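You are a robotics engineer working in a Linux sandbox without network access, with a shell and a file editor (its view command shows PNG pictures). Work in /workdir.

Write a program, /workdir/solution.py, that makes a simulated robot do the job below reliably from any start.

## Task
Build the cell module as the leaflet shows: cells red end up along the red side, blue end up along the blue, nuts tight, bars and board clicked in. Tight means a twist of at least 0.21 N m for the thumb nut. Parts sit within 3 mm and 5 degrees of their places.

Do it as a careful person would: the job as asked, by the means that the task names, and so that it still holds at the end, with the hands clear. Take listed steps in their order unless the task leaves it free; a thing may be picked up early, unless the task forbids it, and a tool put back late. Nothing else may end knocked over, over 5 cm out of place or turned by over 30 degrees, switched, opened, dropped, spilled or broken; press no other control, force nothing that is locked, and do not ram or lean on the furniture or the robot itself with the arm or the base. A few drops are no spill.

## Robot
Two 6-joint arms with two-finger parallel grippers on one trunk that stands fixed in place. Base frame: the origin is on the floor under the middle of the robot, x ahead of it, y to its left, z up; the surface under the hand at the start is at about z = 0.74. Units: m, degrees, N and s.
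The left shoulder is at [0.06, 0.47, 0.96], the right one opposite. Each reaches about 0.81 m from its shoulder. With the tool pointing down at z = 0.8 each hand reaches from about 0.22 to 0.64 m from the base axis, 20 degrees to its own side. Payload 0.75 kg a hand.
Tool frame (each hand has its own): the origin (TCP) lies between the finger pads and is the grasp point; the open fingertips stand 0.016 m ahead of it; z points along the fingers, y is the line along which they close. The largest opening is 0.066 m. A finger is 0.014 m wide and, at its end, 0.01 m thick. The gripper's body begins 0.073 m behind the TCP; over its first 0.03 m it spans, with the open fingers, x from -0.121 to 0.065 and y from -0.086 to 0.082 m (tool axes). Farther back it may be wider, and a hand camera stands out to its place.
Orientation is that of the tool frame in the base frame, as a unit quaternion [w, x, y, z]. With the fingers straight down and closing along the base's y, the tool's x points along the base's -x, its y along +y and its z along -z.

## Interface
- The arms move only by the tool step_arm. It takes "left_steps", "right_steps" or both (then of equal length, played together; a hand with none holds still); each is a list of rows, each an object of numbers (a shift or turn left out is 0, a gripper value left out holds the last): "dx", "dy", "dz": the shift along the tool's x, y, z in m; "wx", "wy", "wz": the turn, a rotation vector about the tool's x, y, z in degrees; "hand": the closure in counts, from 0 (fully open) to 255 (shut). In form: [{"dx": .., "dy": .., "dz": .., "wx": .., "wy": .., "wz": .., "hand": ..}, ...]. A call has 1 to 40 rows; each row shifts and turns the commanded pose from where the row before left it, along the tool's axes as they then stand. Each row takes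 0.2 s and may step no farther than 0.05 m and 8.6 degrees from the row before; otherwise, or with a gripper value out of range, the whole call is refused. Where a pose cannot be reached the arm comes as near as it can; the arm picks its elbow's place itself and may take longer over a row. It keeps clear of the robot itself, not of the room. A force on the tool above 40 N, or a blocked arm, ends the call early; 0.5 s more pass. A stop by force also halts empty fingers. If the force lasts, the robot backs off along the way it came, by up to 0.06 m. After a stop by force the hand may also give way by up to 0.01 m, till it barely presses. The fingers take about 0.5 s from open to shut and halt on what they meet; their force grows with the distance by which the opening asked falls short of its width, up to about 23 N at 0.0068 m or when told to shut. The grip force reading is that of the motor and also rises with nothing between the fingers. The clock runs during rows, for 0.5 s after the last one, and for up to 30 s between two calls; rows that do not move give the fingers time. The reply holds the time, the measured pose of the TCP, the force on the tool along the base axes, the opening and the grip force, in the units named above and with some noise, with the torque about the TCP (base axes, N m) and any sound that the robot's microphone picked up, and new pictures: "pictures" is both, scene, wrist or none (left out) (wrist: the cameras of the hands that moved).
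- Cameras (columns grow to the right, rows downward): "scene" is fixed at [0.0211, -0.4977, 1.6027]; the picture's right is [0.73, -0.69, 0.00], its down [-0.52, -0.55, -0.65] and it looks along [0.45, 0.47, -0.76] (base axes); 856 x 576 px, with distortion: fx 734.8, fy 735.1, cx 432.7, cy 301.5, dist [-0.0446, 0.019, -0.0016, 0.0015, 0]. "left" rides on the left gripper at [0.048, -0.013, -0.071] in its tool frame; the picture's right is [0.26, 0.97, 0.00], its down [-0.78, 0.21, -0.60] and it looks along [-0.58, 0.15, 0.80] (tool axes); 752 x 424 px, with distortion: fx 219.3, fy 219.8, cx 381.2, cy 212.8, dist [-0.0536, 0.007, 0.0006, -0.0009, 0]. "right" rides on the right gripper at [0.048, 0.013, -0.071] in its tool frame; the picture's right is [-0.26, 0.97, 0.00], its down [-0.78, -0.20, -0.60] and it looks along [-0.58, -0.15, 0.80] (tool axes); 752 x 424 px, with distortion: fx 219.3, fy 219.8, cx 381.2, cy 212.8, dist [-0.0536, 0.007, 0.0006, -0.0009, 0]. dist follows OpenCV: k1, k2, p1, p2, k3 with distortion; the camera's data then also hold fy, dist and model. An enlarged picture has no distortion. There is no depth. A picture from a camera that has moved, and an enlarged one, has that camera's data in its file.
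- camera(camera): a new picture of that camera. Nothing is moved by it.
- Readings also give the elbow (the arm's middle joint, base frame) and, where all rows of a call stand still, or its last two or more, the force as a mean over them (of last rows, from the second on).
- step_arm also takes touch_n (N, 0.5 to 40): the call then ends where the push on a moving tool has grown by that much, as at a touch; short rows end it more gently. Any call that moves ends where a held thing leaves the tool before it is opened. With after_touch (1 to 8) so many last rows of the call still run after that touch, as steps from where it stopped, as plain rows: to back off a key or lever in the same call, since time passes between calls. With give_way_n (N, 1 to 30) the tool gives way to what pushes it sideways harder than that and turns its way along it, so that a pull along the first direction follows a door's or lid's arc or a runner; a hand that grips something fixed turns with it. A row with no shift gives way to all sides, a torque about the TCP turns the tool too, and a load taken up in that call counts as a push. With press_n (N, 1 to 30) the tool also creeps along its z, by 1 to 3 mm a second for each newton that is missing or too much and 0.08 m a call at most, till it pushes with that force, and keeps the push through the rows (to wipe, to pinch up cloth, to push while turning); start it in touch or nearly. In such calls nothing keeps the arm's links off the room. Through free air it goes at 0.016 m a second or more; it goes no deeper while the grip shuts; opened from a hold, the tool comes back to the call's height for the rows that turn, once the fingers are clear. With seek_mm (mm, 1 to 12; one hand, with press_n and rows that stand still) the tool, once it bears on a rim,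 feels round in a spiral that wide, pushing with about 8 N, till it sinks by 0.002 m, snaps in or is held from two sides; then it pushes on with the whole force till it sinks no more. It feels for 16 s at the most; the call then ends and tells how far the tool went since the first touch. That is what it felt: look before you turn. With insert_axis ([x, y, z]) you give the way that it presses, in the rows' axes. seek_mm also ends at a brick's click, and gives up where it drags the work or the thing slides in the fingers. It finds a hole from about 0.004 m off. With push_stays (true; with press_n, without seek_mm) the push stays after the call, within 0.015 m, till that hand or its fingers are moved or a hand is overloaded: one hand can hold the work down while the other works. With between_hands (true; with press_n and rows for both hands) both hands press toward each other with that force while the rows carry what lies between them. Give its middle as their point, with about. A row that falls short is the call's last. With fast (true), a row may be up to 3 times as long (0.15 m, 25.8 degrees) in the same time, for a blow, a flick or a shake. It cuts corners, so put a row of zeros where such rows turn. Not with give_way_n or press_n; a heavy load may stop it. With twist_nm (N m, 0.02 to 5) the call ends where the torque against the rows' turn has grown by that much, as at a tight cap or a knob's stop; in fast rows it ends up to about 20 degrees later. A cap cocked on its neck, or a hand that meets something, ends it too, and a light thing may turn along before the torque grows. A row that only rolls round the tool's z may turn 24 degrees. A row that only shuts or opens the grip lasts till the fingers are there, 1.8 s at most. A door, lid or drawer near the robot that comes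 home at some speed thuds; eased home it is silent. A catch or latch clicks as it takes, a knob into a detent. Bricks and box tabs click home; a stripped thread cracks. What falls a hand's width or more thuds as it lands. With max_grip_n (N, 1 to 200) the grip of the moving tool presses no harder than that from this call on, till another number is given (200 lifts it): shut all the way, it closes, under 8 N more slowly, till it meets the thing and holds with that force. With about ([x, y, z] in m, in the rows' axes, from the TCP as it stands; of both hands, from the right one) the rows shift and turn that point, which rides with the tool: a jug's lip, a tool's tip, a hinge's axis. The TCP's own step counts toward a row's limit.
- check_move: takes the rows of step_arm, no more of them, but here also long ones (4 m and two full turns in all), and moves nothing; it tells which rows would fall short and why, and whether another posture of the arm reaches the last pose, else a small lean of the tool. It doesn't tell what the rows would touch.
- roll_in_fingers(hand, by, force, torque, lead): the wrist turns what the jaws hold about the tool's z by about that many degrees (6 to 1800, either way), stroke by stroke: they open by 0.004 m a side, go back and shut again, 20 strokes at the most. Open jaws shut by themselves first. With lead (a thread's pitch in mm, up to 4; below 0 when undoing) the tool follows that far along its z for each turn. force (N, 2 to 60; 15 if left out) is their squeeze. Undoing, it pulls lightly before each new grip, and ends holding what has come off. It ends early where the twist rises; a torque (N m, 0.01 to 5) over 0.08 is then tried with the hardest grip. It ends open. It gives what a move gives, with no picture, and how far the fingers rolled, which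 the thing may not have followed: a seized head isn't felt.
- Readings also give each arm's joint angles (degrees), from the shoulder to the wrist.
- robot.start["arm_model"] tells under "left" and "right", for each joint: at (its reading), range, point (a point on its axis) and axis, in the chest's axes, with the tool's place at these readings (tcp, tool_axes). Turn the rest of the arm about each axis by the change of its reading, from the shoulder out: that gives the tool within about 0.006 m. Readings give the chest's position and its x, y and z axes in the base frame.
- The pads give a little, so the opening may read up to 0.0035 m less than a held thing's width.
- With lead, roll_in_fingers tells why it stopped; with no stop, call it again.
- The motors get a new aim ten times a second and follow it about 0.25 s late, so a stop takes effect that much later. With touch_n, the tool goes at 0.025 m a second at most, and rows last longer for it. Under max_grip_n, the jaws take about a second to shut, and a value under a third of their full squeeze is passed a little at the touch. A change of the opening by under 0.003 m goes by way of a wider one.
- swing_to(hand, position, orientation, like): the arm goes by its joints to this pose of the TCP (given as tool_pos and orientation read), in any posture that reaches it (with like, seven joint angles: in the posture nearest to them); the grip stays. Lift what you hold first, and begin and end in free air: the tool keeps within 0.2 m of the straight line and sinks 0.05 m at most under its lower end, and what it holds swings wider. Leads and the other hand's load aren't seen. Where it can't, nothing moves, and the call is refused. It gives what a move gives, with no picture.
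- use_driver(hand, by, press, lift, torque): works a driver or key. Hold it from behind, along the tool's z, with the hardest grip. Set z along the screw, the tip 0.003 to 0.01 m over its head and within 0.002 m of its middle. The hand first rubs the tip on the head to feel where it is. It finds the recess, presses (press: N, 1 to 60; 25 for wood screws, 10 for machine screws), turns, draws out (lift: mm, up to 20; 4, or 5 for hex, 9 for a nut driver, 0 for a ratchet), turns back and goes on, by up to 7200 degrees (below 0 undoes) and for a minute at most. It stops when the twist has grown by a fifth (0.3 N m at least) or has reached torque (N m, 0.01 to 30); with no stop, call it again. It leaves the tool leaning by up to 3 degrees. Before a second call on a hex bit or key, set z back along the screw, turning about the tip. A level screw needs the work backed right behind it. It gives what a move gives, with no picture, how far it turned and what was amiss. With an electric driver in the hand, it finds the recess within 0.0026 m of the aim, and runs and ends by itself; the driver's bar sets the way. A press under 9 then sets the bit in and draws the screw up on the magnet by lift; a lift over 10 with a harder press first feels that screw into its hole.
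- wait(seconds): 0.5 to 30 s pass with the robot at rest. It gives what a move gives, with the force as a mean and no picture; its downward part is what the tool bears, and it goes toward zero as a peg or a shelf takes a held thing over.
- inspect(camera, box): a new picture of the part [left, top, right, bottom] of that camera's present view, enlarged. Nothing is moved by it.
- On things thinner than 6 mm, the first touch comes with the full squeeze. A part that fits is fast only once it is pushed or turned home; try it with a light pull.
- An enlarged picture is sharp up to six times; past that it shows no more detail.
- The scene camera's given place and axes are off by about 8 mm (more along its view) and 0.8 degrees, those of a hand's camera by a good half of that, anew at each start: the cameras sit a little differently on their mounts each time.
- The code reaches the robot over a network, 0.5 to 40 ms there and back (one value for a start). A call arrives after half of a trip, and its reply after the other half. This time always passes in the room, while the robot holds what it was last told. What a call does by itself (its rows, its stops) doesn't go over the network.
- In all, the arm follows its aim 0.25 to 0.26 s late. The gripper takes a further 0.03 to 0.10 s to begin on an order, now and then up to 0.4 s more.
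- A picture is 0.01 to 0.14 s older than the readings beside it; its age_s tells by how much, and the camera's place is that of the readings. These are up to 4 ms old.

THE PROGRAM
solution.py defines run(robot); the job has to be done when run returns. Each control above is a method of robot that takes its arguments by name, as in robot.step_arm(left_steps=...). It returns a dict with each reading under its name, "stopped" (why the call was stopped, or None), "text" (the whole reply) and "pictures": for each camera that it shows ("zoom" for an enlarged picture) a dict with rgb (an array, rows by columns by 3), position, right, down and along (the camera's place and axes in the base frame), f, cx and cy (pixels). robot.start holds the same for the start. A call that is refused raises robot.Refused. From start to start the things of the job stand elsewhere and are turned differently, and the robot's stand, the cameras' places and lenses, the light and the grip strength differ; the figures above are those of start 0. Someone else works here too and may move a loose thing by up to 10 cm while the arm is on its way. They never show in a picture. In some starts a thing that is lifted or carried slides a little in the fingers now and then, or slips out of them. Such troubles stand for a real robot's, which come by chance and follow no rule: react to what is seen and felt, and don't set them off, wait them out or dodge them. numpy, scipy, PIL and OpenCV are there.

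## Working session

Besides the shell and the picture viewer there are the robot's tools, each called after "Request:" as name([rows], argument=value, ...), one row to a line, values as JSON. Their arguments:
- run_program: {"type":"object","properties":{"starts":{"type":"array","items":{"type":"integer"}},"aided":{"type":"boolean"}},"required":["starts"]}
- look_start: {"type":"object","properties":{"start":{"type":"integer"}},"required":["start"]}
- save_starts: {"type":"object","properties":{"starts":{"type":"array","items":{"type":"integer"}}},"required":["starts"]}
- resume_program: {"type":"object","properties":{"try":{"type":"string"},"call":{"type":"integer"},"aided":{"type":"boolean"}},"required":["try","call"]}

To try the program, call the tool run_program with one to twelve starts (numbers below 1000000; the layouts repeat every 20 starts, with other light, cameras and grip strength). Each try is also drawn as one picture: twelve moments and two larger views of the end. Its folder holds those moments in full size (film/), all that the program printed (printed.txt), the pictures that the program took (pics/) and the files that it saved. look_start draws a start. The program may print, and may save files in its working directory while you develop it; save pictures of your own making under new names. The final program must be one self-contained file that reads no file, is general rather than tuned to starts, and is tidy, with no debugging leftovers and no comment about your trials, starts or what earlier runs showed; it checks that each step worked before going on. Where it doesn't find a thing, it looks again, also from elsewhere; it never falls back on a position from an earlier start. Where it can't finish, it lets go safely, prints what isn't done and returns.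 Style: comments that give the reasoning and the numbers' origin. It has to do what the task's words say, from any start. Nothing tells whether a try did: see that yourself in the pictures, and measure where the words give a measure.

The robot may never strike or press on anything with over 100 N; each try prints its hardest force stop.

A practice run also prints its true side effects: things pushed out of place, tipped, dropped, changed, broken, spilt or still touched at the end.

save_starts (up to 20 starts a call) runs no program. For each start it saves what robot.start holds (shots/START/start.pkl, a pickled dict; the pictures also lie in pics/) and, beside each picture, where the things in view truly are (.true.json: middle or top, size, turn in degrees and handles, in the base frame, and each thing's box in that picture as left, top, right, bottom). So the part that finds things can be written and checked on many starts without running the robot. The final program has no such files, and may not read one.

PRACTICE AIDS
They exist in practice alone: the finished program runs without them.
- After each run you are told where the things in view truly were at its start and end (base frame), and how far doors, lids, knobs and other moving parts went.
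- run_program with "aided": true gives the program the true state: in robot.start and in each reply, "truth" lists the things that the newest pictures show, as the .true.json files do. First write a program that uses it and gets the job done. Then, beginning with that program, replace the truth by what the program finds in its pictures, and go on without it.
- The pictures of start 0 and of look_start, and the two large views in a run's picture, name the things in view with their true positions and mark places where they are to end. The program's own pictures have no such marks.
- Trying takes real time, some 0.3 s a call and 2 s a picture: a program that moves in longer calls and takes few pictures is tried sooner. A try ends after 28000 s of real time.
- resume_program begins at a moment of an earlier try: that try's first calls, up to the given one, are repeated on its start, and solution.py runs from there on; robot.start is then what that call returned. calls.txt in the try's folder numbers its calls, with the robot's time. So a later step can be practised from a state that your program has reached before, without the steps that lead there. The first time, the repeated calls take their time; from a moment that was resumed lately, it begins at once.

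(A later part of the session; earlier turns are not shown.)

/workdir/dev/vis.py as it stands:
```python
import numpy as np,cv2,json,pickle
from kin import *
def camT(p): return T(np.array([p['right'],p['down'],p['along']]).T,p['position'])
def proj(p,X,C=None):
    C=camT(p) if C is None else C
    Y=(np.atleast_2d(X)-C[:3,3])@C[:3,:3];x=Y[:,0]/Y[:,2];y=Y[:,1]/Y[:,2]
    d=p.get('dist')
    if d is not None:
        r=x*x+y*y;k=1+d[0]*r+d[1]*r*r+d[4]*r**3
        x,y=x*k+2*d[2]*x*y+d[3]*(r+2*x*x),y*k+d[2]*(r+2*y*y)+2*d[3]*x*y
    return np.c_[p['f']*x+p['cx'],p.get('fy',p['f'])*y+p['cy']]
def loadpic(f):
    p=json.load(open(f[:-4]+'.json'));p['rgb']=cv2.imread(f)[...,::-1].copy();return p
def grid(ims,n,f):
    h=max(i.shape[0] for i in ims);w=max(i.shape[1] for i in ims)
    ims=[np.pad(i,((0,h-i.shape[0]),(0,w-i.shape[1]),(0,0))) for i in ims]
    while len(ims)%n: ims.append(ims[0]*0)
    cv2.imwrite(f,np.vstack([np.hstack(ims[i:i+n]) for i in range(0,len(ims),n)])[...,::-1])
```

```bash
cd /workdir; ls; ls src dev; wc -l src/*.py dev/*.py
```

```text
dev
pics
runs
shots
solution.py
src
start0
v
dev:
D.pkl
__pycache__
core.py
dims.py
fing.pkl
fing.py
kin.py
meas.py
t1.py
t2.py
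t3.py
t4.py
tv.py
views.pkl
views2.pkl
vis.py

src:
p1_geom.py
p2_shapes.py
p3_view.py
   76 src/p1_geom.py
   93 src/p2_shapes.py
  289 src/p3_view.py
    3 dev/core.py
   27 dev/dims.py
   55 dev/fing.py
   51 dev/kin.py
   42 dev/meas.py
    9 dev/t1.py
   16 dev/t2.py
   60 dev/t3.py
   35 dev/t4.py
   35 dev/tv.py
   18 dev/vis.py
  809 total
```

```bash
cd /workdir; cat src/p1_geom.py src/p2_shapes.py src/p3_view.py
```

```text
import itertools

import cv2
import numpy as np
from scipy.spatial.transform import Rotation

cv2.setNumThreads(1)
MM = 1e-3
DEG = np.pi / 180
TABLE = 0.74
EYE = np.eye(3)
UP = EYE[2]
inv = np.linalg.inv
norm = np.linalg.norm


# ---------------------------------------------------------------- poses

def turn(vector):
    return cv2.Rodrigues(np.asarray(vector, float))[0]


def turn_of(matrix):
    return Rotation.from_matrix(matrix).as_rotvec()


def rx(a):
    return turn([a, 0, 0])


def ry(a):
    return turn([0, a, 0])


def rz(a):
    return turn([0, 0, a])


def pose(rotation=EYE, place=(0, 0, 0)):
    m = np.eye(4)
    m[:3, :3], m[:3, 3] = rotation, place
    return m


def shift(x=0.0, y=0.0, z=0.0):
    return pose(EYE, (x, y, z))


def apply(m, points):
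    return np.asarray(points) @ m[:3, :3].T + m[:3, 3]


def nudged(m, d):
    """Pose m shifted by d[:3] and turned by d[3:] about its own origin, in the outer axes."""
    return pose(turn(d[3:]) @ m[:3, :3], m[:3, 3] + d[:3])


def gap(a, b):
    """The nudge that takes pose b to pose a."""
    return np.r_[a[:3, 3] - b[:3, 3], turn_of(a[:3, :3] @ b[:3, :3].T)]


def yaw_of(m):
    return np.arctan2(m[1, 0], m[0, 0])


def wrap(a):
    return (a + np.pi) % (2 * np.pi) - np.pi


def unit(v):
    return v / np.maximum(norm(v, axis=-1, keepdims=True), 1e-12)


def spread(*sigmas):
    return np.diag(np.square(sigmas))


# ---------------------------------------------------------------- shapes of the parts

WOOD, RED, BLUE, GOLD, GREEN, PAD, BLACK, SLATE, GREY, METAL, WHITE, COPPER, DOT, HIDDEN = range(14)


class Shape:
    """A part as boxes (colour, x0, x1, y0, y1, z0, z1), upright cylinders (colour, x, y, r, z0, z1)
    and bores (x, y, r, z0, z1) through them, all given in mm, with its origin under its middle."""

    def __init__(self, boxes=(), cylinders=(), bores=()):
        boxes = np.array(boxes, float).reshape(-1, 7)
        cylinders = np.array(cylinders, float).reshape(-1, 6)
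        self.colours = np.r_[boxes[:, 0], cylinders[:, 0]].astype(int)
        self.low = np.minimum(boxes[:, 1::2], boxes[:, 2::2]) * MM
        self.high = np.maximum(boxes[:, 1::2], boxes[:, 2::2]) * MM
        self.cylinders = cylinders[:, 1:] * MM
        self.bores = np.array(bores, float).reshape(-1, 5) * MM
        self.points, self.tangents = self._edges()
        self.middle = (self.points.min(0) + self.points.max(0)) / 2
        self.radius = norm(self.points - self.middle, axis=1).max() + MM

    def _edges(self):
        points, tangents = [], []
        for low, high in zip(self.low, self.high):
            for axis in range(3):
                n = int(np.clip((high[axis] - low[axis]) / (3 * MM), 2, 24))
                for ends in itertools.product((low, high), repeat=2):
                    p = np.empty((n, 3))
                    p[:, axis] = low[axis] + (high[axis] - low[axis]) * (np.arange(n) + 0.5) / n
                    for k in (0, 1):
                        p[:, (axis + 1 + k) % 3] = ends[k][(axis + 1 + k) % 3]
                    points.append(p)
                    tangents.append(np.tile(EYE[axis], (n, 1)))
        for x, y, r, z0, z1 in np.r_[self.cylinders, self.bores]:
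            a = np.linspace(0, 2 * np.pi, 28 if r > 8 * MM else 12, endpoint=False) + 0.1
            for z in (z0, z1) if z1 - z0 > 0.5 * MM else (z1,):
                points.append(np.c_[x + r * np.cos(a), y + r * np.sin(a), z + 0 * a])
                tangents.append(np.c_[-np.sin(a), np.cos(a), 0 * a])
        return np.concatenate(points), np.concatenate(tangents)

    def edges_from(self, eye):
        """Points and tangents on the fixed edges and on the cylinders' outlines as seen from eye."""
        points, tangents = [self.points], [self.tangents]
        for x, y, r, z0, z1 in self.cylinders:
            away = np.hypot(eye[0] - x, eye[1] - y)
            n = int((z1 - z0) / (2.5 * MM))
            if n and away > 1.05 * r:
                z = z0 + (z1 - z0) * (np.arange(n) + 0.5) / n
                for side in (-1, 1):
                    a = np.arctan2(eye[1] - y, eye[0] - x) + side * np.arccos(r / away)
                    points.append(np.c_[x + r * np.cos(a) + 0 * z, y + r * np.sin(a) + 0 * z, z])
                    tangents.append(np.tile(UP, (n, 1)))
        return np.concatenate(points), np.concatenate(tangents)

    @staticmethod
    def _span_in_cylinders(rows, eye, rays):
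        ox, oy = eye[0] - rows[:, 0], eye[1] - rows[:, 1]
        a = rays[:, :1] ** 2 + rays[:, 1:2] ** 2
        b = rays[:, :1] * ox + rays[:, 1:2] * oy
        root = np.sqrt(np.maximum(b * b - a * (ox * ox + oy * oy - rows[:, 2] ** 2), 0))
        t0, t1 = (rows[:, 3] - eye[2]) / rays[:, 2:], (rows[:, 4] - eye[2]) / rays[:, 2:]
        return (np.maximum((-b - root) / a, np.minimum(t0, t1)),
                np.minimum((-b + root) / a, np.maximum(t0, t1)))

    def cast(self, eye, rays):
        """Distance (inf for a miss) and colour of the first surface along each unit ray."""
        rays = np.where(np.abs(rays) < 1e-7, 1e-7, rays)
        enter, leave = self._span_in_cylinders(self.cylinders, eye, rays)
        if len(self.low):
            t0, t1 = (self.low - eye) / rays[:, None], (self.high - eye) / rays[:, None]
            enter = np.c_[np.minimum(t0, t1).max(2), enter]
            leave = np.c_[np.maximum(t0, t1).min(2), leave]
        for start, end in zip(*(t.T for t in self._span_in_cylinders(self.bores, eye, rays))):
            k = np.flatnonzero(end > start)
            inside = (enter[k] > start[k, None] - 1e-6) & (enter[k] < end[k, None])
            enter[k] = np.where(inside, end[k, None], enter[k])
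        enter[(enter > leave - 1e-7) | (enter < 0)] = np.inf
        first = enter.argmin(1)
        return enter[np.arange(len(rays)), first], self.colours[first]

    def distance(self, points):
        """How far each point lies outside the part (bores count as solid)."""
        p = points[:, None]
        c = self.cylinders
        to_boxes = norm(np.maximum(np.maximum(self.low - p, p - self.high), 0), axis=2)
        to_cylinders = np.hypot(np.maximum(norm(p[..., :2] - c[:, :2], axis=2) - c[:, 2], 0),
                                np.maximum(np.maximum(c[:, 3] - p[..., 2], p[..., 2] - c[:, 4]), 0))
        return np.c_[to_boxes, to_cylinders].min(1)


SIDES = (-1, 1)


# ---------------------------------------------------------------- pictures

# Each colour as a mean and a spread of (log red/green, log blue/green, log brightness), all taken
# against the bare table in the same picture, which cancels exposure and colour cast.
LOOKS = np.array([
    [0.00, 0.00, -0.10, 0.05, 0.06, 0.22],   # WOOD
    [1.10, 0.08, -0.60, 0.35, 0.15, 0.35],   # RED
    [-0.50, 0.75, -0.45, 0.22, 0.22, 0.40],  # BLUE
    [0.15, -0.75, -0.35, 0.12, 0.25, 0.35],  # GOLD
    [-0.85, -0.35, -0.90, 0.30, 0.20, 0.35],  # GREEN
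    [-0.38, 0.35, -0.25, 0.12, 0.10, 0.30],  # PAD
    [-0.06, 0.14, -1.45, 0.12, 0.14, 0.35],  # BLACK
    [-0.09, 0.22, -0.85, 0.08, 0.10, 0.25],  # SLATE
    [-0.08, 0.18, -0.50, 0.07, 0.09, 0.28],  # GREY
    [-0.07, 0.16, 0.00, 0.07, 0.10, 0.40],   # METAL
    [-0.06, 0.11, 0.10, 0.06, 0.07, 0.22],   # WHITE
    [0.38, -0.30, -0.30, 0.20, 0.20, 0.40],  # COPPER
    [-0.08, 0.18, -0.95, 0.10, 0.12, 0.30],  # DOT
    [0.00, 0.00, 0.00, 1.00, 1.00, 1.00],    # HIDDEN: shaded recesses, never matched
], np.float32)
_CONTRAST = norm((LOOKS[:, None, :3] - LOOKS[:, :3]) / np.hypot(LOOKS[:, None, 3:], LOOKS[:, 3:]), axis=2)
DISTINCT = _CONTRAST > 1.3
DISTINCT[HIDDEN] = DISTINCT[:, HIDDEN] = False


def features(rgb):
    logs = np.log(np.maximum(rgb, 0) + 0.06)
    return np.stack([logs[..., 0] - logs[..., 1], logs[..., 2] - logs[..., 1],
                     np.log(np.maximum(rgb.mean(-1), 0) + 0.06) - 0.058], -1)


def likeness(feats, colours):
    """1 for a pixel that looks just like the colour, 0.5 at about three spreads from it."""
    look = LOOKS[colours]
    d2 = np.square((feats - look[..., :3]) / look[..., 3:]).sum(-1)
    return 1 / (1 + np.square(d2 / 9))


class View:
    """One picture as a pinhole camera. Its pose starts as the given one and is then fitted."""

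    def __init__(self, picture):
        self.f, self.centre = picture["f"], np.array([picture["cx"], picture["cy"]])
        self.given = pose(np.array([picture[k] for k in ("right", "down", "along")]).T, picture["position"])
        self.given[:3, :3] = Rotation.from_matrix(self.given[:3, :3]).as_matrix()
        self.pose = self.given.copy()
        self.rgb = np.asarray(picture["rgb"])
        self.size = np.array(self.rgb.shape[1::-1])
        self.free = np.ones(self.rgb.shape[:2], np.uint8)
        if picture.get("dist") is not None:
            k = np.array([[self.f, 0, self.centre[0]], [0, self.f, self.centre[1]], [0, 0, 1]])
            lens = k * [[1], [1], [1]]
            lens[1, 1] = picture["fy"]
            maps = cv2.initUndistortRectifyMap(lens, np.asarray(picture["dist"], float), None, k,
                                               tuple(self.size), cv2.CV_32FC1)
            self.rgb = cv2.remap(self.rgb, *maps, cv2.INTER_CUBIC)
        self.wood = np.array([190, 172, 145], np.float32)
        self.maps = None

    def project(self, points):
        local = (np.asarray(points) - self.pose[:3, 3]) @ self.pose[:3, :3]
        return self.centre + self.f * local[..., :2] / np.maximum(local[..., 2:], 5 * MM)

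    def rays(self, pixels):
        flat = (np.asarray(pixels) - self.centre) / self.f
        return unit(np.concatenate([flat, np.ones(flat.shape[:-1] + (1,))], -1) @ self.pose[:3, :3].T)

    def onto(self, pixels, height):
        rays = self.rays(pixels)
        return self.pose[:3, 3] + rays * (height - self.pose[2, 3]) / np.minimum(rays[..., 2:], -1e-3)

    def shows(self, pixels):
        at = np.clip(np.rint(pixels), 0, self.size - 1).astype(int)
        inside = ((pixels > 2) & (pixels < self.size - 3)).all(-1)
        return inside & (self.free[at[..., 1], at[..., 0]] > 0)

    def colours(self, pixels):
        """Colours at a 2-D array of pixels, relative to the table's."""
        at = np.ascontiguousarray(pixels, np.float32)
        return cv2.remap(self.rgb, at, None, cv2.INTER_LINEAR, borderMode=cv2.BORDER_REPLICATE) / self.wood

    def colour_maps(self, blur):
        """For each colour a half-size picture of how much it looks like it; unseen places are neutral."""
        if self.maps is None:
            small = cv2.resize(self.rgb, None, fx=0.5, fy=0.5, interpolation=cv2.INTER_AREA)
            feats = features(small / self.wood)
            self.maps = np.stack([likeness(feats, c) for c in range(HIDDEN)], -1)
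            self.maps[cv2.resize(self.free, small.shape[1::-1], interpolation=cv2.INTER_NEAREST) == 0] = 0.3
            self.maps[[0, -1]] = self.maps[:, [0, -1]] = 0.3
        return cv2.GaussianBlur(self.maps, (0, 0), blur / 2, borderType=cv2.BORDER_REPLICATE)

    @staticmethod
    def look_up(maps, pixels, colours):
        at = np.clip(pixels / 2 + 0.25, 0, np.array(maps.shape[1::-1]) - 1).astype(np.int32)
        return maps[at[..., 1], at[..., 0], colours]

    def mask(self, points):
        """Rule out the pixels behind the convex hull of these points."""
        pixels = np.clip(self.project(points), -2e4, 2e4)
        cv2.fillConvexPoly(self.free, cv2.convexHull(np.rint(pixels).astype(np.int32)), 0)

    def balance(self, fallback):
        """Take the table's colour from the warm, bright pixels that look at the work area."""
        grid = np.stack(np.meshgrid(*(np.arange(4, n - 4, 6) for n in self.size)), -1).reshape(-1, 2)
        spot = self.onto(grid, TABLE)
        keep = self.shows(grid) & (np.abs(spot[:, :2] - [0.46, -0.05]) < [0.22, 0.55]).all(1)
        rgb = self.rgb[grid[keep, 1], grid[keep, 0]].astype(np.float32) + 1
        red, blue = rgb[:, 0] / rgb[:, 1], rgb[:, 2] / rgb[:, 1]
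        rgb = rgb[(red > 0.98) & (red < 1.3) & (blue > 0.65) & (blue < 0.96) & (rgb[:, 1] > 70)]
        enough = len(rgb) > 150
        self.wood = np.median(rgb[rgb[:, 1] >= np.percentile(rgb[:, 1], 40)], 0) if enough else fallback
        return self.wood


class Part:
    """A thing with a shape, a pose on the map, and the covariance of a nudge to that pose."""

    def __init__(self, kind, where, doubt):
        self.kind, self.shape, self.pose, self.doubt = kind, SHAPES[kind], where, doubt
        self.carrier = None

    @property
    def middle(self):
        return apply(self.pose, self.shape.middle)


def first_hits(parts, eye, rays):
    """Distance and colour of what each ray meets first; the table is taken to lie behind all."""
    depth, colour = np.full(len(rays), np.inf), np.full(len(rays), WOOD)
    for part in parts:
        to = part.middle - eye
        k = np.flatnonzero(norm(np.cross(rays, to), axis=1) < part.shape.radius)
        if len(k):
            d, c = part.shape.cast(apply(inv(part.pose), eye), rays[k] @ part.pose[:3, :3])
            nearer = d < depth[k]
            depth[k[nearer]], colour[k[nearer]] = d[nearer], c[nearer]
    return depth, colour


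class Outline:
    """The visible edges of one part that have a clearly different colour on either side."""

    def __init__(self, view, part, parts):
        self.view, self.part = view, part
        eye = view.pose[:3, 3]
        points, tangents = part.shape.edges_from(apply(inv(part.pose), eye))
        world = apply(part.pose, points)
        pixels = view.project(world)
        ahead = (world - eye) @ view.pose[:3, 2] > 0.02
        k = np.flatnonzero(view.shows(pixels) & ahead)
        depth = first_hits(parts, eye, unit(world[k] - eye))[0]
        k = k[depth > norm(world[k] - eye, axis=1) - 0.6 * MM]
        along = unit(view.project(world[k] + 0.1 * MM * tangents[k] @ part.pose[:3, :3].T) - pixels[k])
        normals = np.c_[along[:, 1], -along[:, 0]]
        probes = pixels[k, None] + np.array([-2.6, -0.5, 0.5, 2.6])[:, None] * normals[:, None]
        seen = first_hits(parts, eye, view.rays(probes.reshape(-1, 2)))[1].reshape(-1, 4)
        good = (seen[:, 0] == seen[:, 1]) & (seen[:, 2] == seen[:, 3]) & DISTINCT[seen[:, 1], seen[:, 2]]
        self.index, self.points, self.normals = k[good], points[k[good]], normals[good]
        self.colours = seen[good, 1:3]
        self.found, self.weights = pixels[k[good]], np.zeros(good.sum())

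    def match(self, reach):
        """Seek each edge along its normal, up to reach pixels from where it should lie."""
        view, n = self.view, len(self.points)
        if not n:
            return
        pixels = view.project(apply(self.part.pose, self.points))
        steps = np.arange(-reach - 3, reach + 4)
        line = pixels[:, None] + steps[:, None] * self.normals[:, None]
        along = self.normals[:, None, ::-1] * [0.7, -0.7]
        rgb = (view.colours(line + along) + view.colours(line - along)) / 2
        before, after = features((rgb[:, :-6] + rgb[:, 1:-5]) / 2), features((rgb[:, 5:-1] + rgb[:, 6:]) / 2)
        a, b = self.colours[:, :1], self.colours[:, 1:]
        # What should be table may as well be floor, shadow or an arm, so it need not look like wood.
        fits = (np.maximum(likeness(before, a), 0.4 * (a == WOOD))
                * np.maximum(likeness(after, b), 0.4 * (b == WOOD)))
        scale = np.hypot(LOOKS[a, 3:], LOOKS[b, 3:])
        wanted = (LOOKS[b, :3] - LOOKS[a, :3]) / scale
        change = ((after - before) / scale * wanted).sum(-1) / np.square(wanted).sum(-1)
        steep = norm(rgb[:, 4:-2] - rgb[:, 2:-4], axis=2)
        score = fits * np.clip(change / 0.7, 0, 1) * np.minimum(steep / 0.12, 1) * view.shows(line[:, 3:-3])
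        best = (score * (1 + 0.3 * np.sqrt(steep)) / (1 + 0.5 * np.square(steps[3:-3] / reach))).argmax(1)
        rows = np.arange(n)
        near = rgb[rows[:, None], best[:, None] + np.arange(7)]
        slope = np.square(np.maximum((np.diff(near, axis=1) * (near[:, 5:6] - near[:, 1:2])).sum(-1), 0))
        offset = steps[best] + slope @ (np.arange(6) + 0.5) / (slope.sum(1) + 1e-12)
        self.found = pixels + offset[:, None] * self.normals
        self.weights = np.where(score[rows, best] > 0.2, score[rows, best], 0)

    def misses(self):
        """Pixel error of each edge, with its derivatives by a nudge of the camera and of the part."""
        view = self.view
        world = apply(self.part.pose, self.points)
        pixels = view.project(world)
        depth = (world - view.pose[:3, 3]) @ view.pose[:3, 2]
        slant = ((pixels - view.centre) * self.normals).sum(1)
        grad = np.c_[view.f * self.normals, -slant] @ view.pose[:3, :3].T / depth[:, None]
        return (((self.found - pixels) * self.normals).sum(1),
                -np.c_[grad, np.cross(world - view.pose[:3, 3], grad)],
                np.c_[grad, np.cross(world - self.part.pose[:3, 3], grad)])

    def agreement(self):
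        """The share of the edges that were found within 1.5 pixels."""
        return np.mean((self.weights > 0) & (np.abs(self.misses()[0]) < 1.5)) if len(self.points) else 0.0


def root(covariance):
    values, vectors = np.linalg.eigh(covariance)
    return vectors * np.sqrt(np.maximum(values, 0))


def fit(view, doubt, parts, others=(), reaches=(10, 5, 3, 2)):
    """Move the camera and the parts, each within its doubt, till their edges lie on the picture's.

    A part with a carrier moves with the camera. Returns the outlines, the covariance left for the
    camera and that left for each part."""
    bodies = [view] + list(parts)
    starts = [b.pose.copy() for b in bodies]
    roots = [root(doubt)] + [root(p.doubt) for p in parts]
    x = np.zeros(6 * len(bodies))
    outlines, normal = [], np.eye(len(x))
    for stage, reach in enumerate(reaches):
        if stage in (0, max(len(reaches) - 2, 0)):
            outlines = [Outline(view, p, list(parts) + list(others)) for p in parts]
        for outline in outlines:
            outline.match(reach)
        for width in (0.6 * reach, 0.35 * reach, 0.25 * reach):
            normal, pull = np.eye(len(x)), -x
            for i, outline in enumerate(outlines, 1):
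                if outline.weights.sum() < 4:
                    continue
                miss, by_camera, by_part = outline.misses()
                w = outline.weights / (1 + np.square(miss / max(width, 0.6)))
                # Neighbouring edge points err alike, so a part counts as 40 points at most.
                w *= min(1, 40 / outline.weights.sum()) / max(0.15 * reach, 0.45) ** 2
                jac = np.c_[by_camera @ roots[0] * (outline.part.carrier is None), by_part @ roots[i]]
                k = np.r_[0:6, 6 * i:6 * i + 6]
                normal[np.ix_(k, k)] += jac.T @ (jac * w[:, None])
                pull[k] += jac.T @ (w * miss)
            x += np.linalg.solve(normal, pull)
            for i, body in enumerate(bodies):
                body.pose = nudged(starts[i], roots[i] @ x[6 * i:6 * i + 6])
                if i and body.carrier is not None:
                    body.pose = view.pose @ inv(starts[0]) @ body.pose
    left = inv(normal)
    doubts = [r @ left[6 * i:6 * i + 6, 6 * i:6 * i + 6] @ r.T for i, r in enumerate(roots)]
    return outlines, doubts[0], doubts[1:]


def swatches(view, part, parts, rng, count=8):
    """A few visible points of each colour of the part and of the table round it."""
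    eye = view.pose[:3, 3]
    near = apply(part.pose, part.shape.points[rng.integers(len(part.shape.points), size=350)])
    rays = unit(near + rng.normal(0, 4 * MM, near.shape) - eye)
    depth, colour = first_hits([part], eye, rays)
    clear = first_hits(parts, eye, rays)[0] >= depth
    depth = np.where(colour == WOOD, (TABLE - eye[2]) / np.minimum(rays[:, 2], -0.05), depth)
    clear &= (rays @ view.pose[:3, 2] > 0.3) & (colour != HIDDEN)
    k = np.concatenate([np.flatnonzero(clear & (colour == c))[:count] for c in range(HIDDEN)])
    return eye + rays[k] * depth[k, None], colour[k]


def align(view, doubt, parts, others=(), move=None):
    """Rough search by colour, for errors too large for the edges: it moves the camera within its
    doubt, or the part given as move. Draws guesses, keeps the best, and draws again round them."""
    rng = np.random.default_rng(0)
    found = [swatches(view, p, list(parts) + list(others), rng) for p in parts]
    points = np.concatenate([f[0] for f in found] + [np.empty((0, 3))])
    colours = np.concatenate([f[1] for f in found] + [np.empty(0, int)])
    if len(points) < 8:
        return
    weights = np.where((colours >= RED) & (colours <= PAD), 1.0, 0.4)
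    body, basis = move or view, root(doubt)
    sign = 1 if move else -1
    arms = points - body.pose[:3, 3]
    mean, width = np.zeros(6), np.eye(6) * 1.2
    for blur, draws in ((5, 2500), (3, 700), (2, 500), (1, 400)):
        maps = view.colour_maps(blur)
        x = mean + rng.normal(size=(draws, 6)) @ width.T
        d = sign * x @ basis.T
        moved = Rotation.from_rotvec(d[:, 3:]).as_matrix() @ arms.T
        at = view.project(moved.transpose(0, 2, 1) + body.pose[:3, 3] + d[:, None, :3])
        score = view.look_up(maps, at, colours) @ weights / weights.sum() - 0.004 * np.square(x).sum(1)
        best = x[np.argsort(-score)[:16]]
        mean = best[:4].mean(0) if blur < 5 else best[0]
        width = root(np.cov(best.T) * 0.7 + np.eye(6) * 0.002 * blur ** 2)
    body.pose = nudged(body.pose, basis @ mean)
```

```bash
cd /workdir; cat dev/core.py dev/dims.py dev/tv.py dev/kin.py dev/t4.py; python3 -c "
import pickle;print(pickle.load(open('dev/D.pkl','rb')))"
```

```text
import glob
for _f in sorted(glob.glob('/workdir/src/p*.py')): exec(compile(open(_f).read(),_f,'exec'))
np.set_printoptions(precision=4,suppress=True,linewidth=200)
D0=dict(
 holder=dict(bx=86,by=46,bz=5,rx=52,ry0=10.5,ry1=37.5,rz=18,sy=44,sx=52,sz=18,ex0=51,ex1=56,hx0=13,hx1=39,hy=24,hr=11.2,tx=70,tr=4,tz=97),
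 top=dict(px=57.5,py=39,pz0=8,pz1=14,kx=53,ky=37.5,ex=82,ey=14,hx=70,hr=4.7,fx1=53,fx0=50.4,fy0=17,fy1=19.7,fy2=34.5,fy3=37.3,fz=20,ox=25,oy=7,oz=32,lx=20.7,ly=2.2),
 strip=dict(x=50,y=9.5,z=44,px=47,py=12.5,pz0=18,pz1=41,pitch=13,r=3.3),
 nut=dict(r=15,z0=6,z1=19,cr=10,hr=4.5),
 bar=dict(x=50,y=7,z0=2,z1=10,pr=6.5,pz=25,tr=3,tz=31),
 board=dict(x=20,y=2,z=36,cx=8,cy=3.5,cz0=12,cz1=28),
 stand=dict(x=34,y=20,z=4,sx=25,sy=8,sz=14),
 cell=dict(r=10.5,z0=13,z1=57,z=70,br=4.6),
 rack=dict(x=100,y=55,z=22,hr=12))
from types import SimpleNamespace as N
from core import *
def make(kind,D):
    k={'redbar':'bar','bluebar':'bar'}.get(kind,kind);d=N(**D[k]);S=SIDES
    if k=='holder': return Shape([(METAL,-d.bx,d.bx,-d.by,d.by,0,d.bz)]+[(BLACK,-d.rx,d.rx,s*d.ry0,s*d.ry1,d.bz,d.rz) for s in S]+[(BLACK,s*d.ex0,s*d.ex1,-d.ry0,d.ry0,d.bz,d.rz) for s in S]+[(c,-d.sx,d.sx,s*d.ry1,s*d.sy,d.bz,d.sz) for s,c in((-1,RED),(1,BLUE))],
        [(METAL,s*d.tx,0,d.tr,d.bz,d.tz) for s in S],[(s*x,t*d.hy,d.hr,d.bz,d.rz) for s in S for t in S for x in(d.hx0,d.hx1)])
    if k=='top': return Shape([(WHITE,-d.px,d.px,-d.py,d.py,d.pz0,d.pz1),(HIDDEN,-d.kx,d.kx,-d.ky,d.ky,0,d.pz0),(WHITE,-d.ex,d.ex,-d.ey,d.ey,d.pz0,d.pz1),(WHITE,-d.ox,d.ox,-d.oy,d.oy,d.pz1,d.oz),(HIDDEN,-d.lx,d.lx,-d.ly,d.ly,d.oz,d.oz+.1)]+
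        [b for s,c in((-1,RED),(1,BLUE)) for b in[(c,-d.fx1,d.fx1,s*d.fy0,s*d.fy1,d.pz1,d.fz),(c,-d.fx1,d.fx1,s*d.fy2,s*d.fy3,d.pz1,d.fz)]+[(c,t*d.fx0,t*d.fx1,s*d.fy1,s*d.fy2,d.pz1,d.fz) for t in S]],[],[(s*d.hx,0,d.hr,d.pz0,d.pz1) for s in S])
    if k=='strip': return Shape([(METAL,-d.x,d.x,-d.y,d.y,0,d.z),(PAD,-d.px,d.px,-d.py,d.py,d.pz0,d.pz1)],[(DOT,i*d.pitch,0,d.r,d.z,d.z+.1) for i in range(-3,4)])
    if k=='nut': return Shape([],[(GOLD,0,0,d.r,d.z0,d.z1),(HIDDEN,0,0,d.cr,0,d.z0),(HIDDEN,0,0,d.hr,d.z1,d.z1+.1)])
    if k=='bar':
        c=RED if kind=='redbar' else BLUE
        return Shape([(COPPER,-d.x,d.x,-d.y,d.y,0,d.z0),(c,-d.x,d.x,-d.y,d.y,d.z0,d.z1)],[(c,0,0,d.pr,d.z1,d.pz),(COPPER,0,0,d.tr,d.pz,d.tz)])
    if k=='board': return Shape([(GREEN,-d.x,d.x,-d.y,d.y,0,d.z),(BLACK,-d.cx,d.cx,-d.cy,d.cy,d.cz0,d.cz1)])
    if k=='stand': return Shape([(SLATE,-d.x,d.x,-d.y,d.y,0,d.z),(SLATE,-d.sx,d.sx,-d.sy,d.sy,d.z,d.sz)])
    if k=='cell': return Shape([],[(BLUE,0,0,d.r,0,d.z0),(GREY,0,0,d.r,d.z0,d.z1),(RED,0,0,d.r,d.z1,d.z),(METAL,0,0,d.br,d.z,d.z+.1),(METAL,0,0,d.br,-.1,0)])
    if k=='rack': return Shape([(SLATE,-d.x,d.x,-d.y,d.y,0,d.z)],[],[(x,y,d.hr,5,d.z) for x in(-75,-25,25,75) for y in(-27.5,27.5)])
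import sys;sys.path.insert(0,'/workdir/dev')
import pickle,json,time,copy
import core,dims
from core import *
from vis import grid,loadpic
import kin
def setshapes(D): core.SHAPES={k:dims.make(k,D) for k in['holder','top','strip','nut','redbar','bluebar','board','stand','cell','rack']}
if not hasattr(core,'SHAPES'): setshapes(dims.D0)
NAME={'black cell holder':'holder','round cell':'cell','cooling strip':'strip','white top holder':'top','thumb nut':'nut','red collector bar':'redbar','blue collector bar':'bluebar','green monitor board':'board','cell rack':'rack'}
def truth(i,sig=.0004,sy=.3):
    Th=json.load(open(f'/workdir/shots/{i%20}/pics/000_scene.true.json'))['things'];P=[]
    for t in Th:
        k=NAME.get(t['name'])
        if k: P.append(Part(k,pose(rz(t['yaw']*DEG),[*t['centre'][:2],t['foot_top_z'][0]]),spread(sig,sig,0,0,0,0 if k in('cell','nut') else sy*DEG)))
        if k=='board': P.append(Part('stand',P[-1].pose@shift(0,0,-.006),spread(.002,.002,0,0,0,2*DEG)))
    r=[p for p in P if p.kind=='cell' and p.pose[2,3]>.743]
    R=r[0].pose[:3,:3];u=np.array([p.pose[:3,3] for p in r])@R
    if not any(p.kind=='rack' for p in P):
        x=u[:,0].min()+.075 if np.ptp(u[:,0])>.14 else u[:,0].min()+(.075 if np.ptp(u[:,0])>.09 else .025)
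        P.append(Part('rack',pose(R,R@[x,u[:,1].min()+.0275,.74]),spread(.001,.001,0,0,0,.5*DEG)))
    return P
def draw(view,outs,scale=1):
    im=view.rgb.copy();im[view.free==0]=im[view.free==0]//2+(60,0,0)
    if scale!=1: im=cv2.resize(im,None,fx=scale,fy=scale,interpolation=cv2.INTER_CUBIC)
    for o in outs:
        if not len(o.points): continue
        m=o.misses()[0];u=(view.project(apply(o.part.pose,o.points))+.5)*scale-.5
        for p,w,e in zip(u,o.weights,m): cv2.circle(im,(int(p[0]*16),int(p[1]*16)),12,(0,255,0) if w>0 and abs(e)<1.5 else (255,255,0) if w>0 else (255,0,255),-1,cv2.LINE_AA,4)
    return im
def fmask(v,tool,op):
    for k in(-1,1):
        s=np.array([-.003,.075]);P=[(a*(.007+.27*t),k*(op/2+y),.016-t) for t in s for a in(-1,1) for y in(-.0015,.003+.45*max(t,0))]
        v.mask(apply(tool,P))
        P=[(x,k*(op/2+y),z) for x,z in((.021,-.028),(.029,-.040),(.03,-.06),(0,-.07),(-.03,-.06)) for y in(-.001,.036)]
        v.mask(apply(tool,P))
import numpy as np
from scipy.spatial.transform import Rotation as Ro
np.set_printoptions(precision=4,suppress=True,linewidth=200)
def rv(v): return Ro.from_rotvec(v).as_matrix()
def lg(R): return Ro.from_matrix(R).as_rotvec()
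def T(R=np.eye(3),p=(0,0,0)):
    M=np.eye(4);M[:3,:3]=R;M[:3,3]=p;return M
def Rz(a): return rv([0,0,a])
def Ry(a): return rv([0,a,0])
def Rx(a): return rv([a,0,0])
inv=np.linalg.inv
DOWN=np.diag([-1.,1,-1])
SH={'left':np.array([.06,.47,.96]),'right':np.array([.06,-.47,.96])}
SG={'left':np.array([-1,1,1,-1,1,-1.]),'right':np.ones(6)}
def fk(side,q,all=False):
    M=T(Rz(q[0]),SH[side]);F=[M]
    M=M@T(Ry(q[1]));F.append(M)
    M=M@T(Ry(q[2]),[.05955,0,.3]);F.append(M)
    M=M@T(Rz(q[3]),[0,0,.2]);F.append(M)
    M=M@T(Ry(q[4]),[0,0,.1]);F.append(M)
    M=M@T(Rz(q[5]),[0,0,.1047]);F.append(M)
    M=M@T(p=[0,0,.095]);F.append(M)
    return F if all else M
def ik(side,M,flip=False):
    w=M[:3,3]-.1997*M[:3,2]-SH[side]
    q1=np.arctan2(w[1],w[0]);r=np.hypot(w[0],w[1]);d=np.hypot(r,w[2])
    a=np.hypot(.05955,.3);b=.3;o=np.arctan2(.05955,.3)
    c=(d*d-a*a-b*b)/(2*a*b)
    if abs(c)>1: return None
    e=np.arccos(c)
    q2=np.arctan2(r,w[2])-np.arctan2(b*np.sin(e),a+b*np.cos(e))-o;q3=e+o
    W=(Rz(q1)@Ry(q2+q3)).T@M[:3,:3]
    q5=np.arccos(np.clip(W[2,2],-1,1));q4=np.arctan2(W[1,2],W[0,2]);q6=np.arctan2(W[2,1],-W[2,0])
    q=np.array([q1,q2,q3,q4,q5,q6])
    if flip: q[3]-=np.pi*np.sign(q4);q[4]*=-1;q[5]-=np.pi*np.sign(q6)
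    return q
def pose(r,side): return T(Ro.from_quat(np.roll(r[side+'_orientation'],-1)).as_matrix(),r[side+'_tool_pos'])
def joints(r,side): return np.radians(np.delete(r[side+'_joint angles'],2))*SG[side]
def rows(A,B,step=.03,ang=6,hand=None):
    d=B[:3,3]-A[:3,3];w=lg(A[:3,:3].T@B[:3,:3])
    n=max(1,int(np.ceil(max(np.linalg.norm(d)/step,np.degrees(np.linalg.norm(w))/ang))))
    out=[]
    for i in range(n):
        R=A[:3,:3]@rv(w*i/n);s=R.T@d/n;a=np.degrees(w)/n
        out.append(dict(dx=s[0],dy=s[1],dz=s[2],wx=a[0],wy=a[1],wz=a[2]))
        out[-1]={k:float(v) for k,v in out[-1].items()}
        if hand is not None: out[-1]['hand']=hand
    return out
def tool(side,p,tilt=0,roll=0):
    p=np.array(p,float);az=np.arctan2(*(p-SH[side])[1::-1])
    return T(Rz(az)@Ry(-np.radians(tilt))@DOWN@Rz(np.radians(roll)),p)
from tv import *
V=[x for x in pickle.load(open('dev/views2.pkl','rb')) if x['ag']>=.8]
AX=[2,1,1,2,1,2]
def jac(F,p): return np.array([np.r_[np.cross(F[j][:3,AX[j]],p-F[j][:3,3]),F[j][:3,AX[j]]] for j in range(6)]).T
def grav(F):
    ms=[(1,(0.02,0,.2),.8),(2,(0,0,.1),.3),(3,(0,0,.05),.4),(4,(0,0,.05),.1),(5,(-.015,0,0),.6)];t=np.zeros(6)
    for l,c,m in ms:
        t[:l+1]+=(jac(F,apply(F[l],c))[2]*-9.81*m)[:l+1]
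    return t
def design(x,opts):
    e=x['e'];s=e['side'];Tr=kin.pose(e['read'],s);q=kin.ik(s,Tr);F=kin.fk(s,q,True);p=x['given'][:3,3];J=jac(F,p);R=Tr[:3,:3]
    qc=kin.ik(s,e['cmd']);tau=grav(F);cols=[];sig=[]
    M=np.zeros((6,6));M[:3,:3]=R;M[3:,3:]=R
    if 'mount' in opts: cols+=list(M.T);sig+=[.004]*3+[.01]*3
    if 'off' in opts: cols+=list(J.T);sig+=[.04]*6
    if 'grav' in opts: cols+=[J[:,j]*tau[j] for j in range(1,6)];sig+=[.01,.01,.03,.03,.1]
    if 'sgn' in opts: cols+=[J[:,j]*np.tanh(tau[j]/.03) for j in range(3,6)];sig+=[.02]*3
    if 'dir' in opts: cols+=[J[:,j]*np.tanh((qc-q)[j]/.002) for j in range(6)];sig+=[.01]*6
    if 'scale' in opts: cols+=[J[:,j]*(q[j]-[-.7 if s=='left' else .7,.5,1.3,0,1.3,0][j]) for j in range(6)];sig+=[.02]*6
    if 'base' in opts: cols+=[np.r_[a,0,0,0] for a in EYE]+[np.r_[np.cross(a,p-kin.SH[s]),a] for a in EYE[:2]];sig+=[.01]*3+[.02]*2
    if 'worldrot' in opts: cols+=[np.r_[np.cross(a,p-Tr[:3,3]),a] for a in EYE];sig+=[.05]*3
    return np.array(cols).T,np.array(sig)
if __name__=='__main__':
  for opts in(['mount'],['mount','worldrot'],['mount','off'],['mount','off','grav'],['mount','off','grav','sgn'],['mount','off','grav','dir'],['mount','off','grav','scale'],['mount','off','grav','base'],['mount','off','grav','base','sgn','scale','dir']):
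    print(opts);allr=[]
    for i in(1,4,9,12):
      for s in('left','right'):
        X=[x for x in V if x['i']==i and x['e']['side']==s];A=[];y=[];W=[]
        for x in X:
            a,sig=design(x,opts);A.append(a);y.append(gap(x['pose'],x['given']));W.append(inv(x['cov']+spread(*[.0005]*3,*[.002]*3)))
        def solve(skip):
            H=np.diag(1/sig**2)+sum(a.T@w@a for n,(a,w) in enumerate(zip(A,W)) if n!=skip);return np.linalg.solve(H,sum(a.T@w@b for n,(a,w,b) in enumerate(zip(A,W,y)) if n!=skip))
        r=np.array([y[n]-A[n]@solve(n) for n in range(len(X))]);allr.append(r);th=solve(-1)
        if opts in(['mount','off','grav'],['mount','off','grav','sgn']): print(' ',i,s[0],(th[:3]*1e3).round(1),(th[3:6]/DEG).round(1),(th[6:12]/DEG).round(1),(th[12:]/DEG).round(2),(np.median(abs(r),0)*1.48*[1e3,1e3,1e3,57,57,57]).round(2))
    r=np.concatenate(allr);print('   LOO rms',(np.median(abs(r),0)*1.48*[1e3,1e3,1e3,57,57,57]).round(2))
{'holder': {'bx': 84.56, 'by': 44.67, 'bz': 5.737, 'rx': 52.181, 'ry0': 10.405, 'ry1': 38.081, 'rz': 18.773, 'sy': 44.457, 'sx': 51.928, 'sz': 18.79, 'ex0': 50.497, 'ex1': 55.911, 'hx0': 12.986, 'hx1': 38.979, 'hy': 23.955, 'hr': 11.027, 'tx': 69.957, 'tr': 3.798, 'tz': 95.257}, 'top': {'px': 57.65, 'py': 38.767, 'pz0': 12.077, 'pz1': 12.843, 'kx': 51.248, 'ky': 37.249, 'ex': 81.709, 'ey': 13.843, 'hx': 69.911, 'hr': 4.521, 'fx1': 53.424, 'fx0': 50.288, 'fy0': 17.021, 'fy1': 19.962, 'fy2': 34.96, 'fy3': 37.91, 'fz': 17.714, 'ox': 25.069, 'oy': 6.83, 'oz': 31.505, 'lx': 20.76, 'ly': 2.2}, 'strip': {'x': 48.734, 'y': 8.858, 'z': 43.682, 'px': 48.062, 'py': 12.382, 'pz0': 17.903, 'pz1': 38.982, 'pitch': 13.336, 'r': 3.332}, 'nut': {'r': 15.312, 'z0': 5.384, 'z1': 18.276, 'cr': 12.959, 'hr': 4.5}, 'bar': {'x': 50.008, 'y': 6.956, 'z0': 2.984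, 'z1': 10.443, 'pr': 6.352, 'pz': 25.561, 'tr': 2.647, 'tz': 30.478}, 'board': {'x': 20.012, 'y': 2.052, 'z': 34.899, 'cx': 7.914, 'cy': 3.979, 'cz0': 9.044, 'cz1': 28.336}, 'stand': {'x': 34.146, 'y': 20.059, 'z': 4.858, 'sx': 26.148, 'sy': 8.012, 'sz': 15.038}, 'cell': {'r': 10.237, 'z0': 13.083, 'z1': 55.43, 'z': 69.305, 'br': 4.551}, 'rack': {'x': 100.438, 'y': 55.186, 'z': 21.497, 'hr': 11.715}}
```

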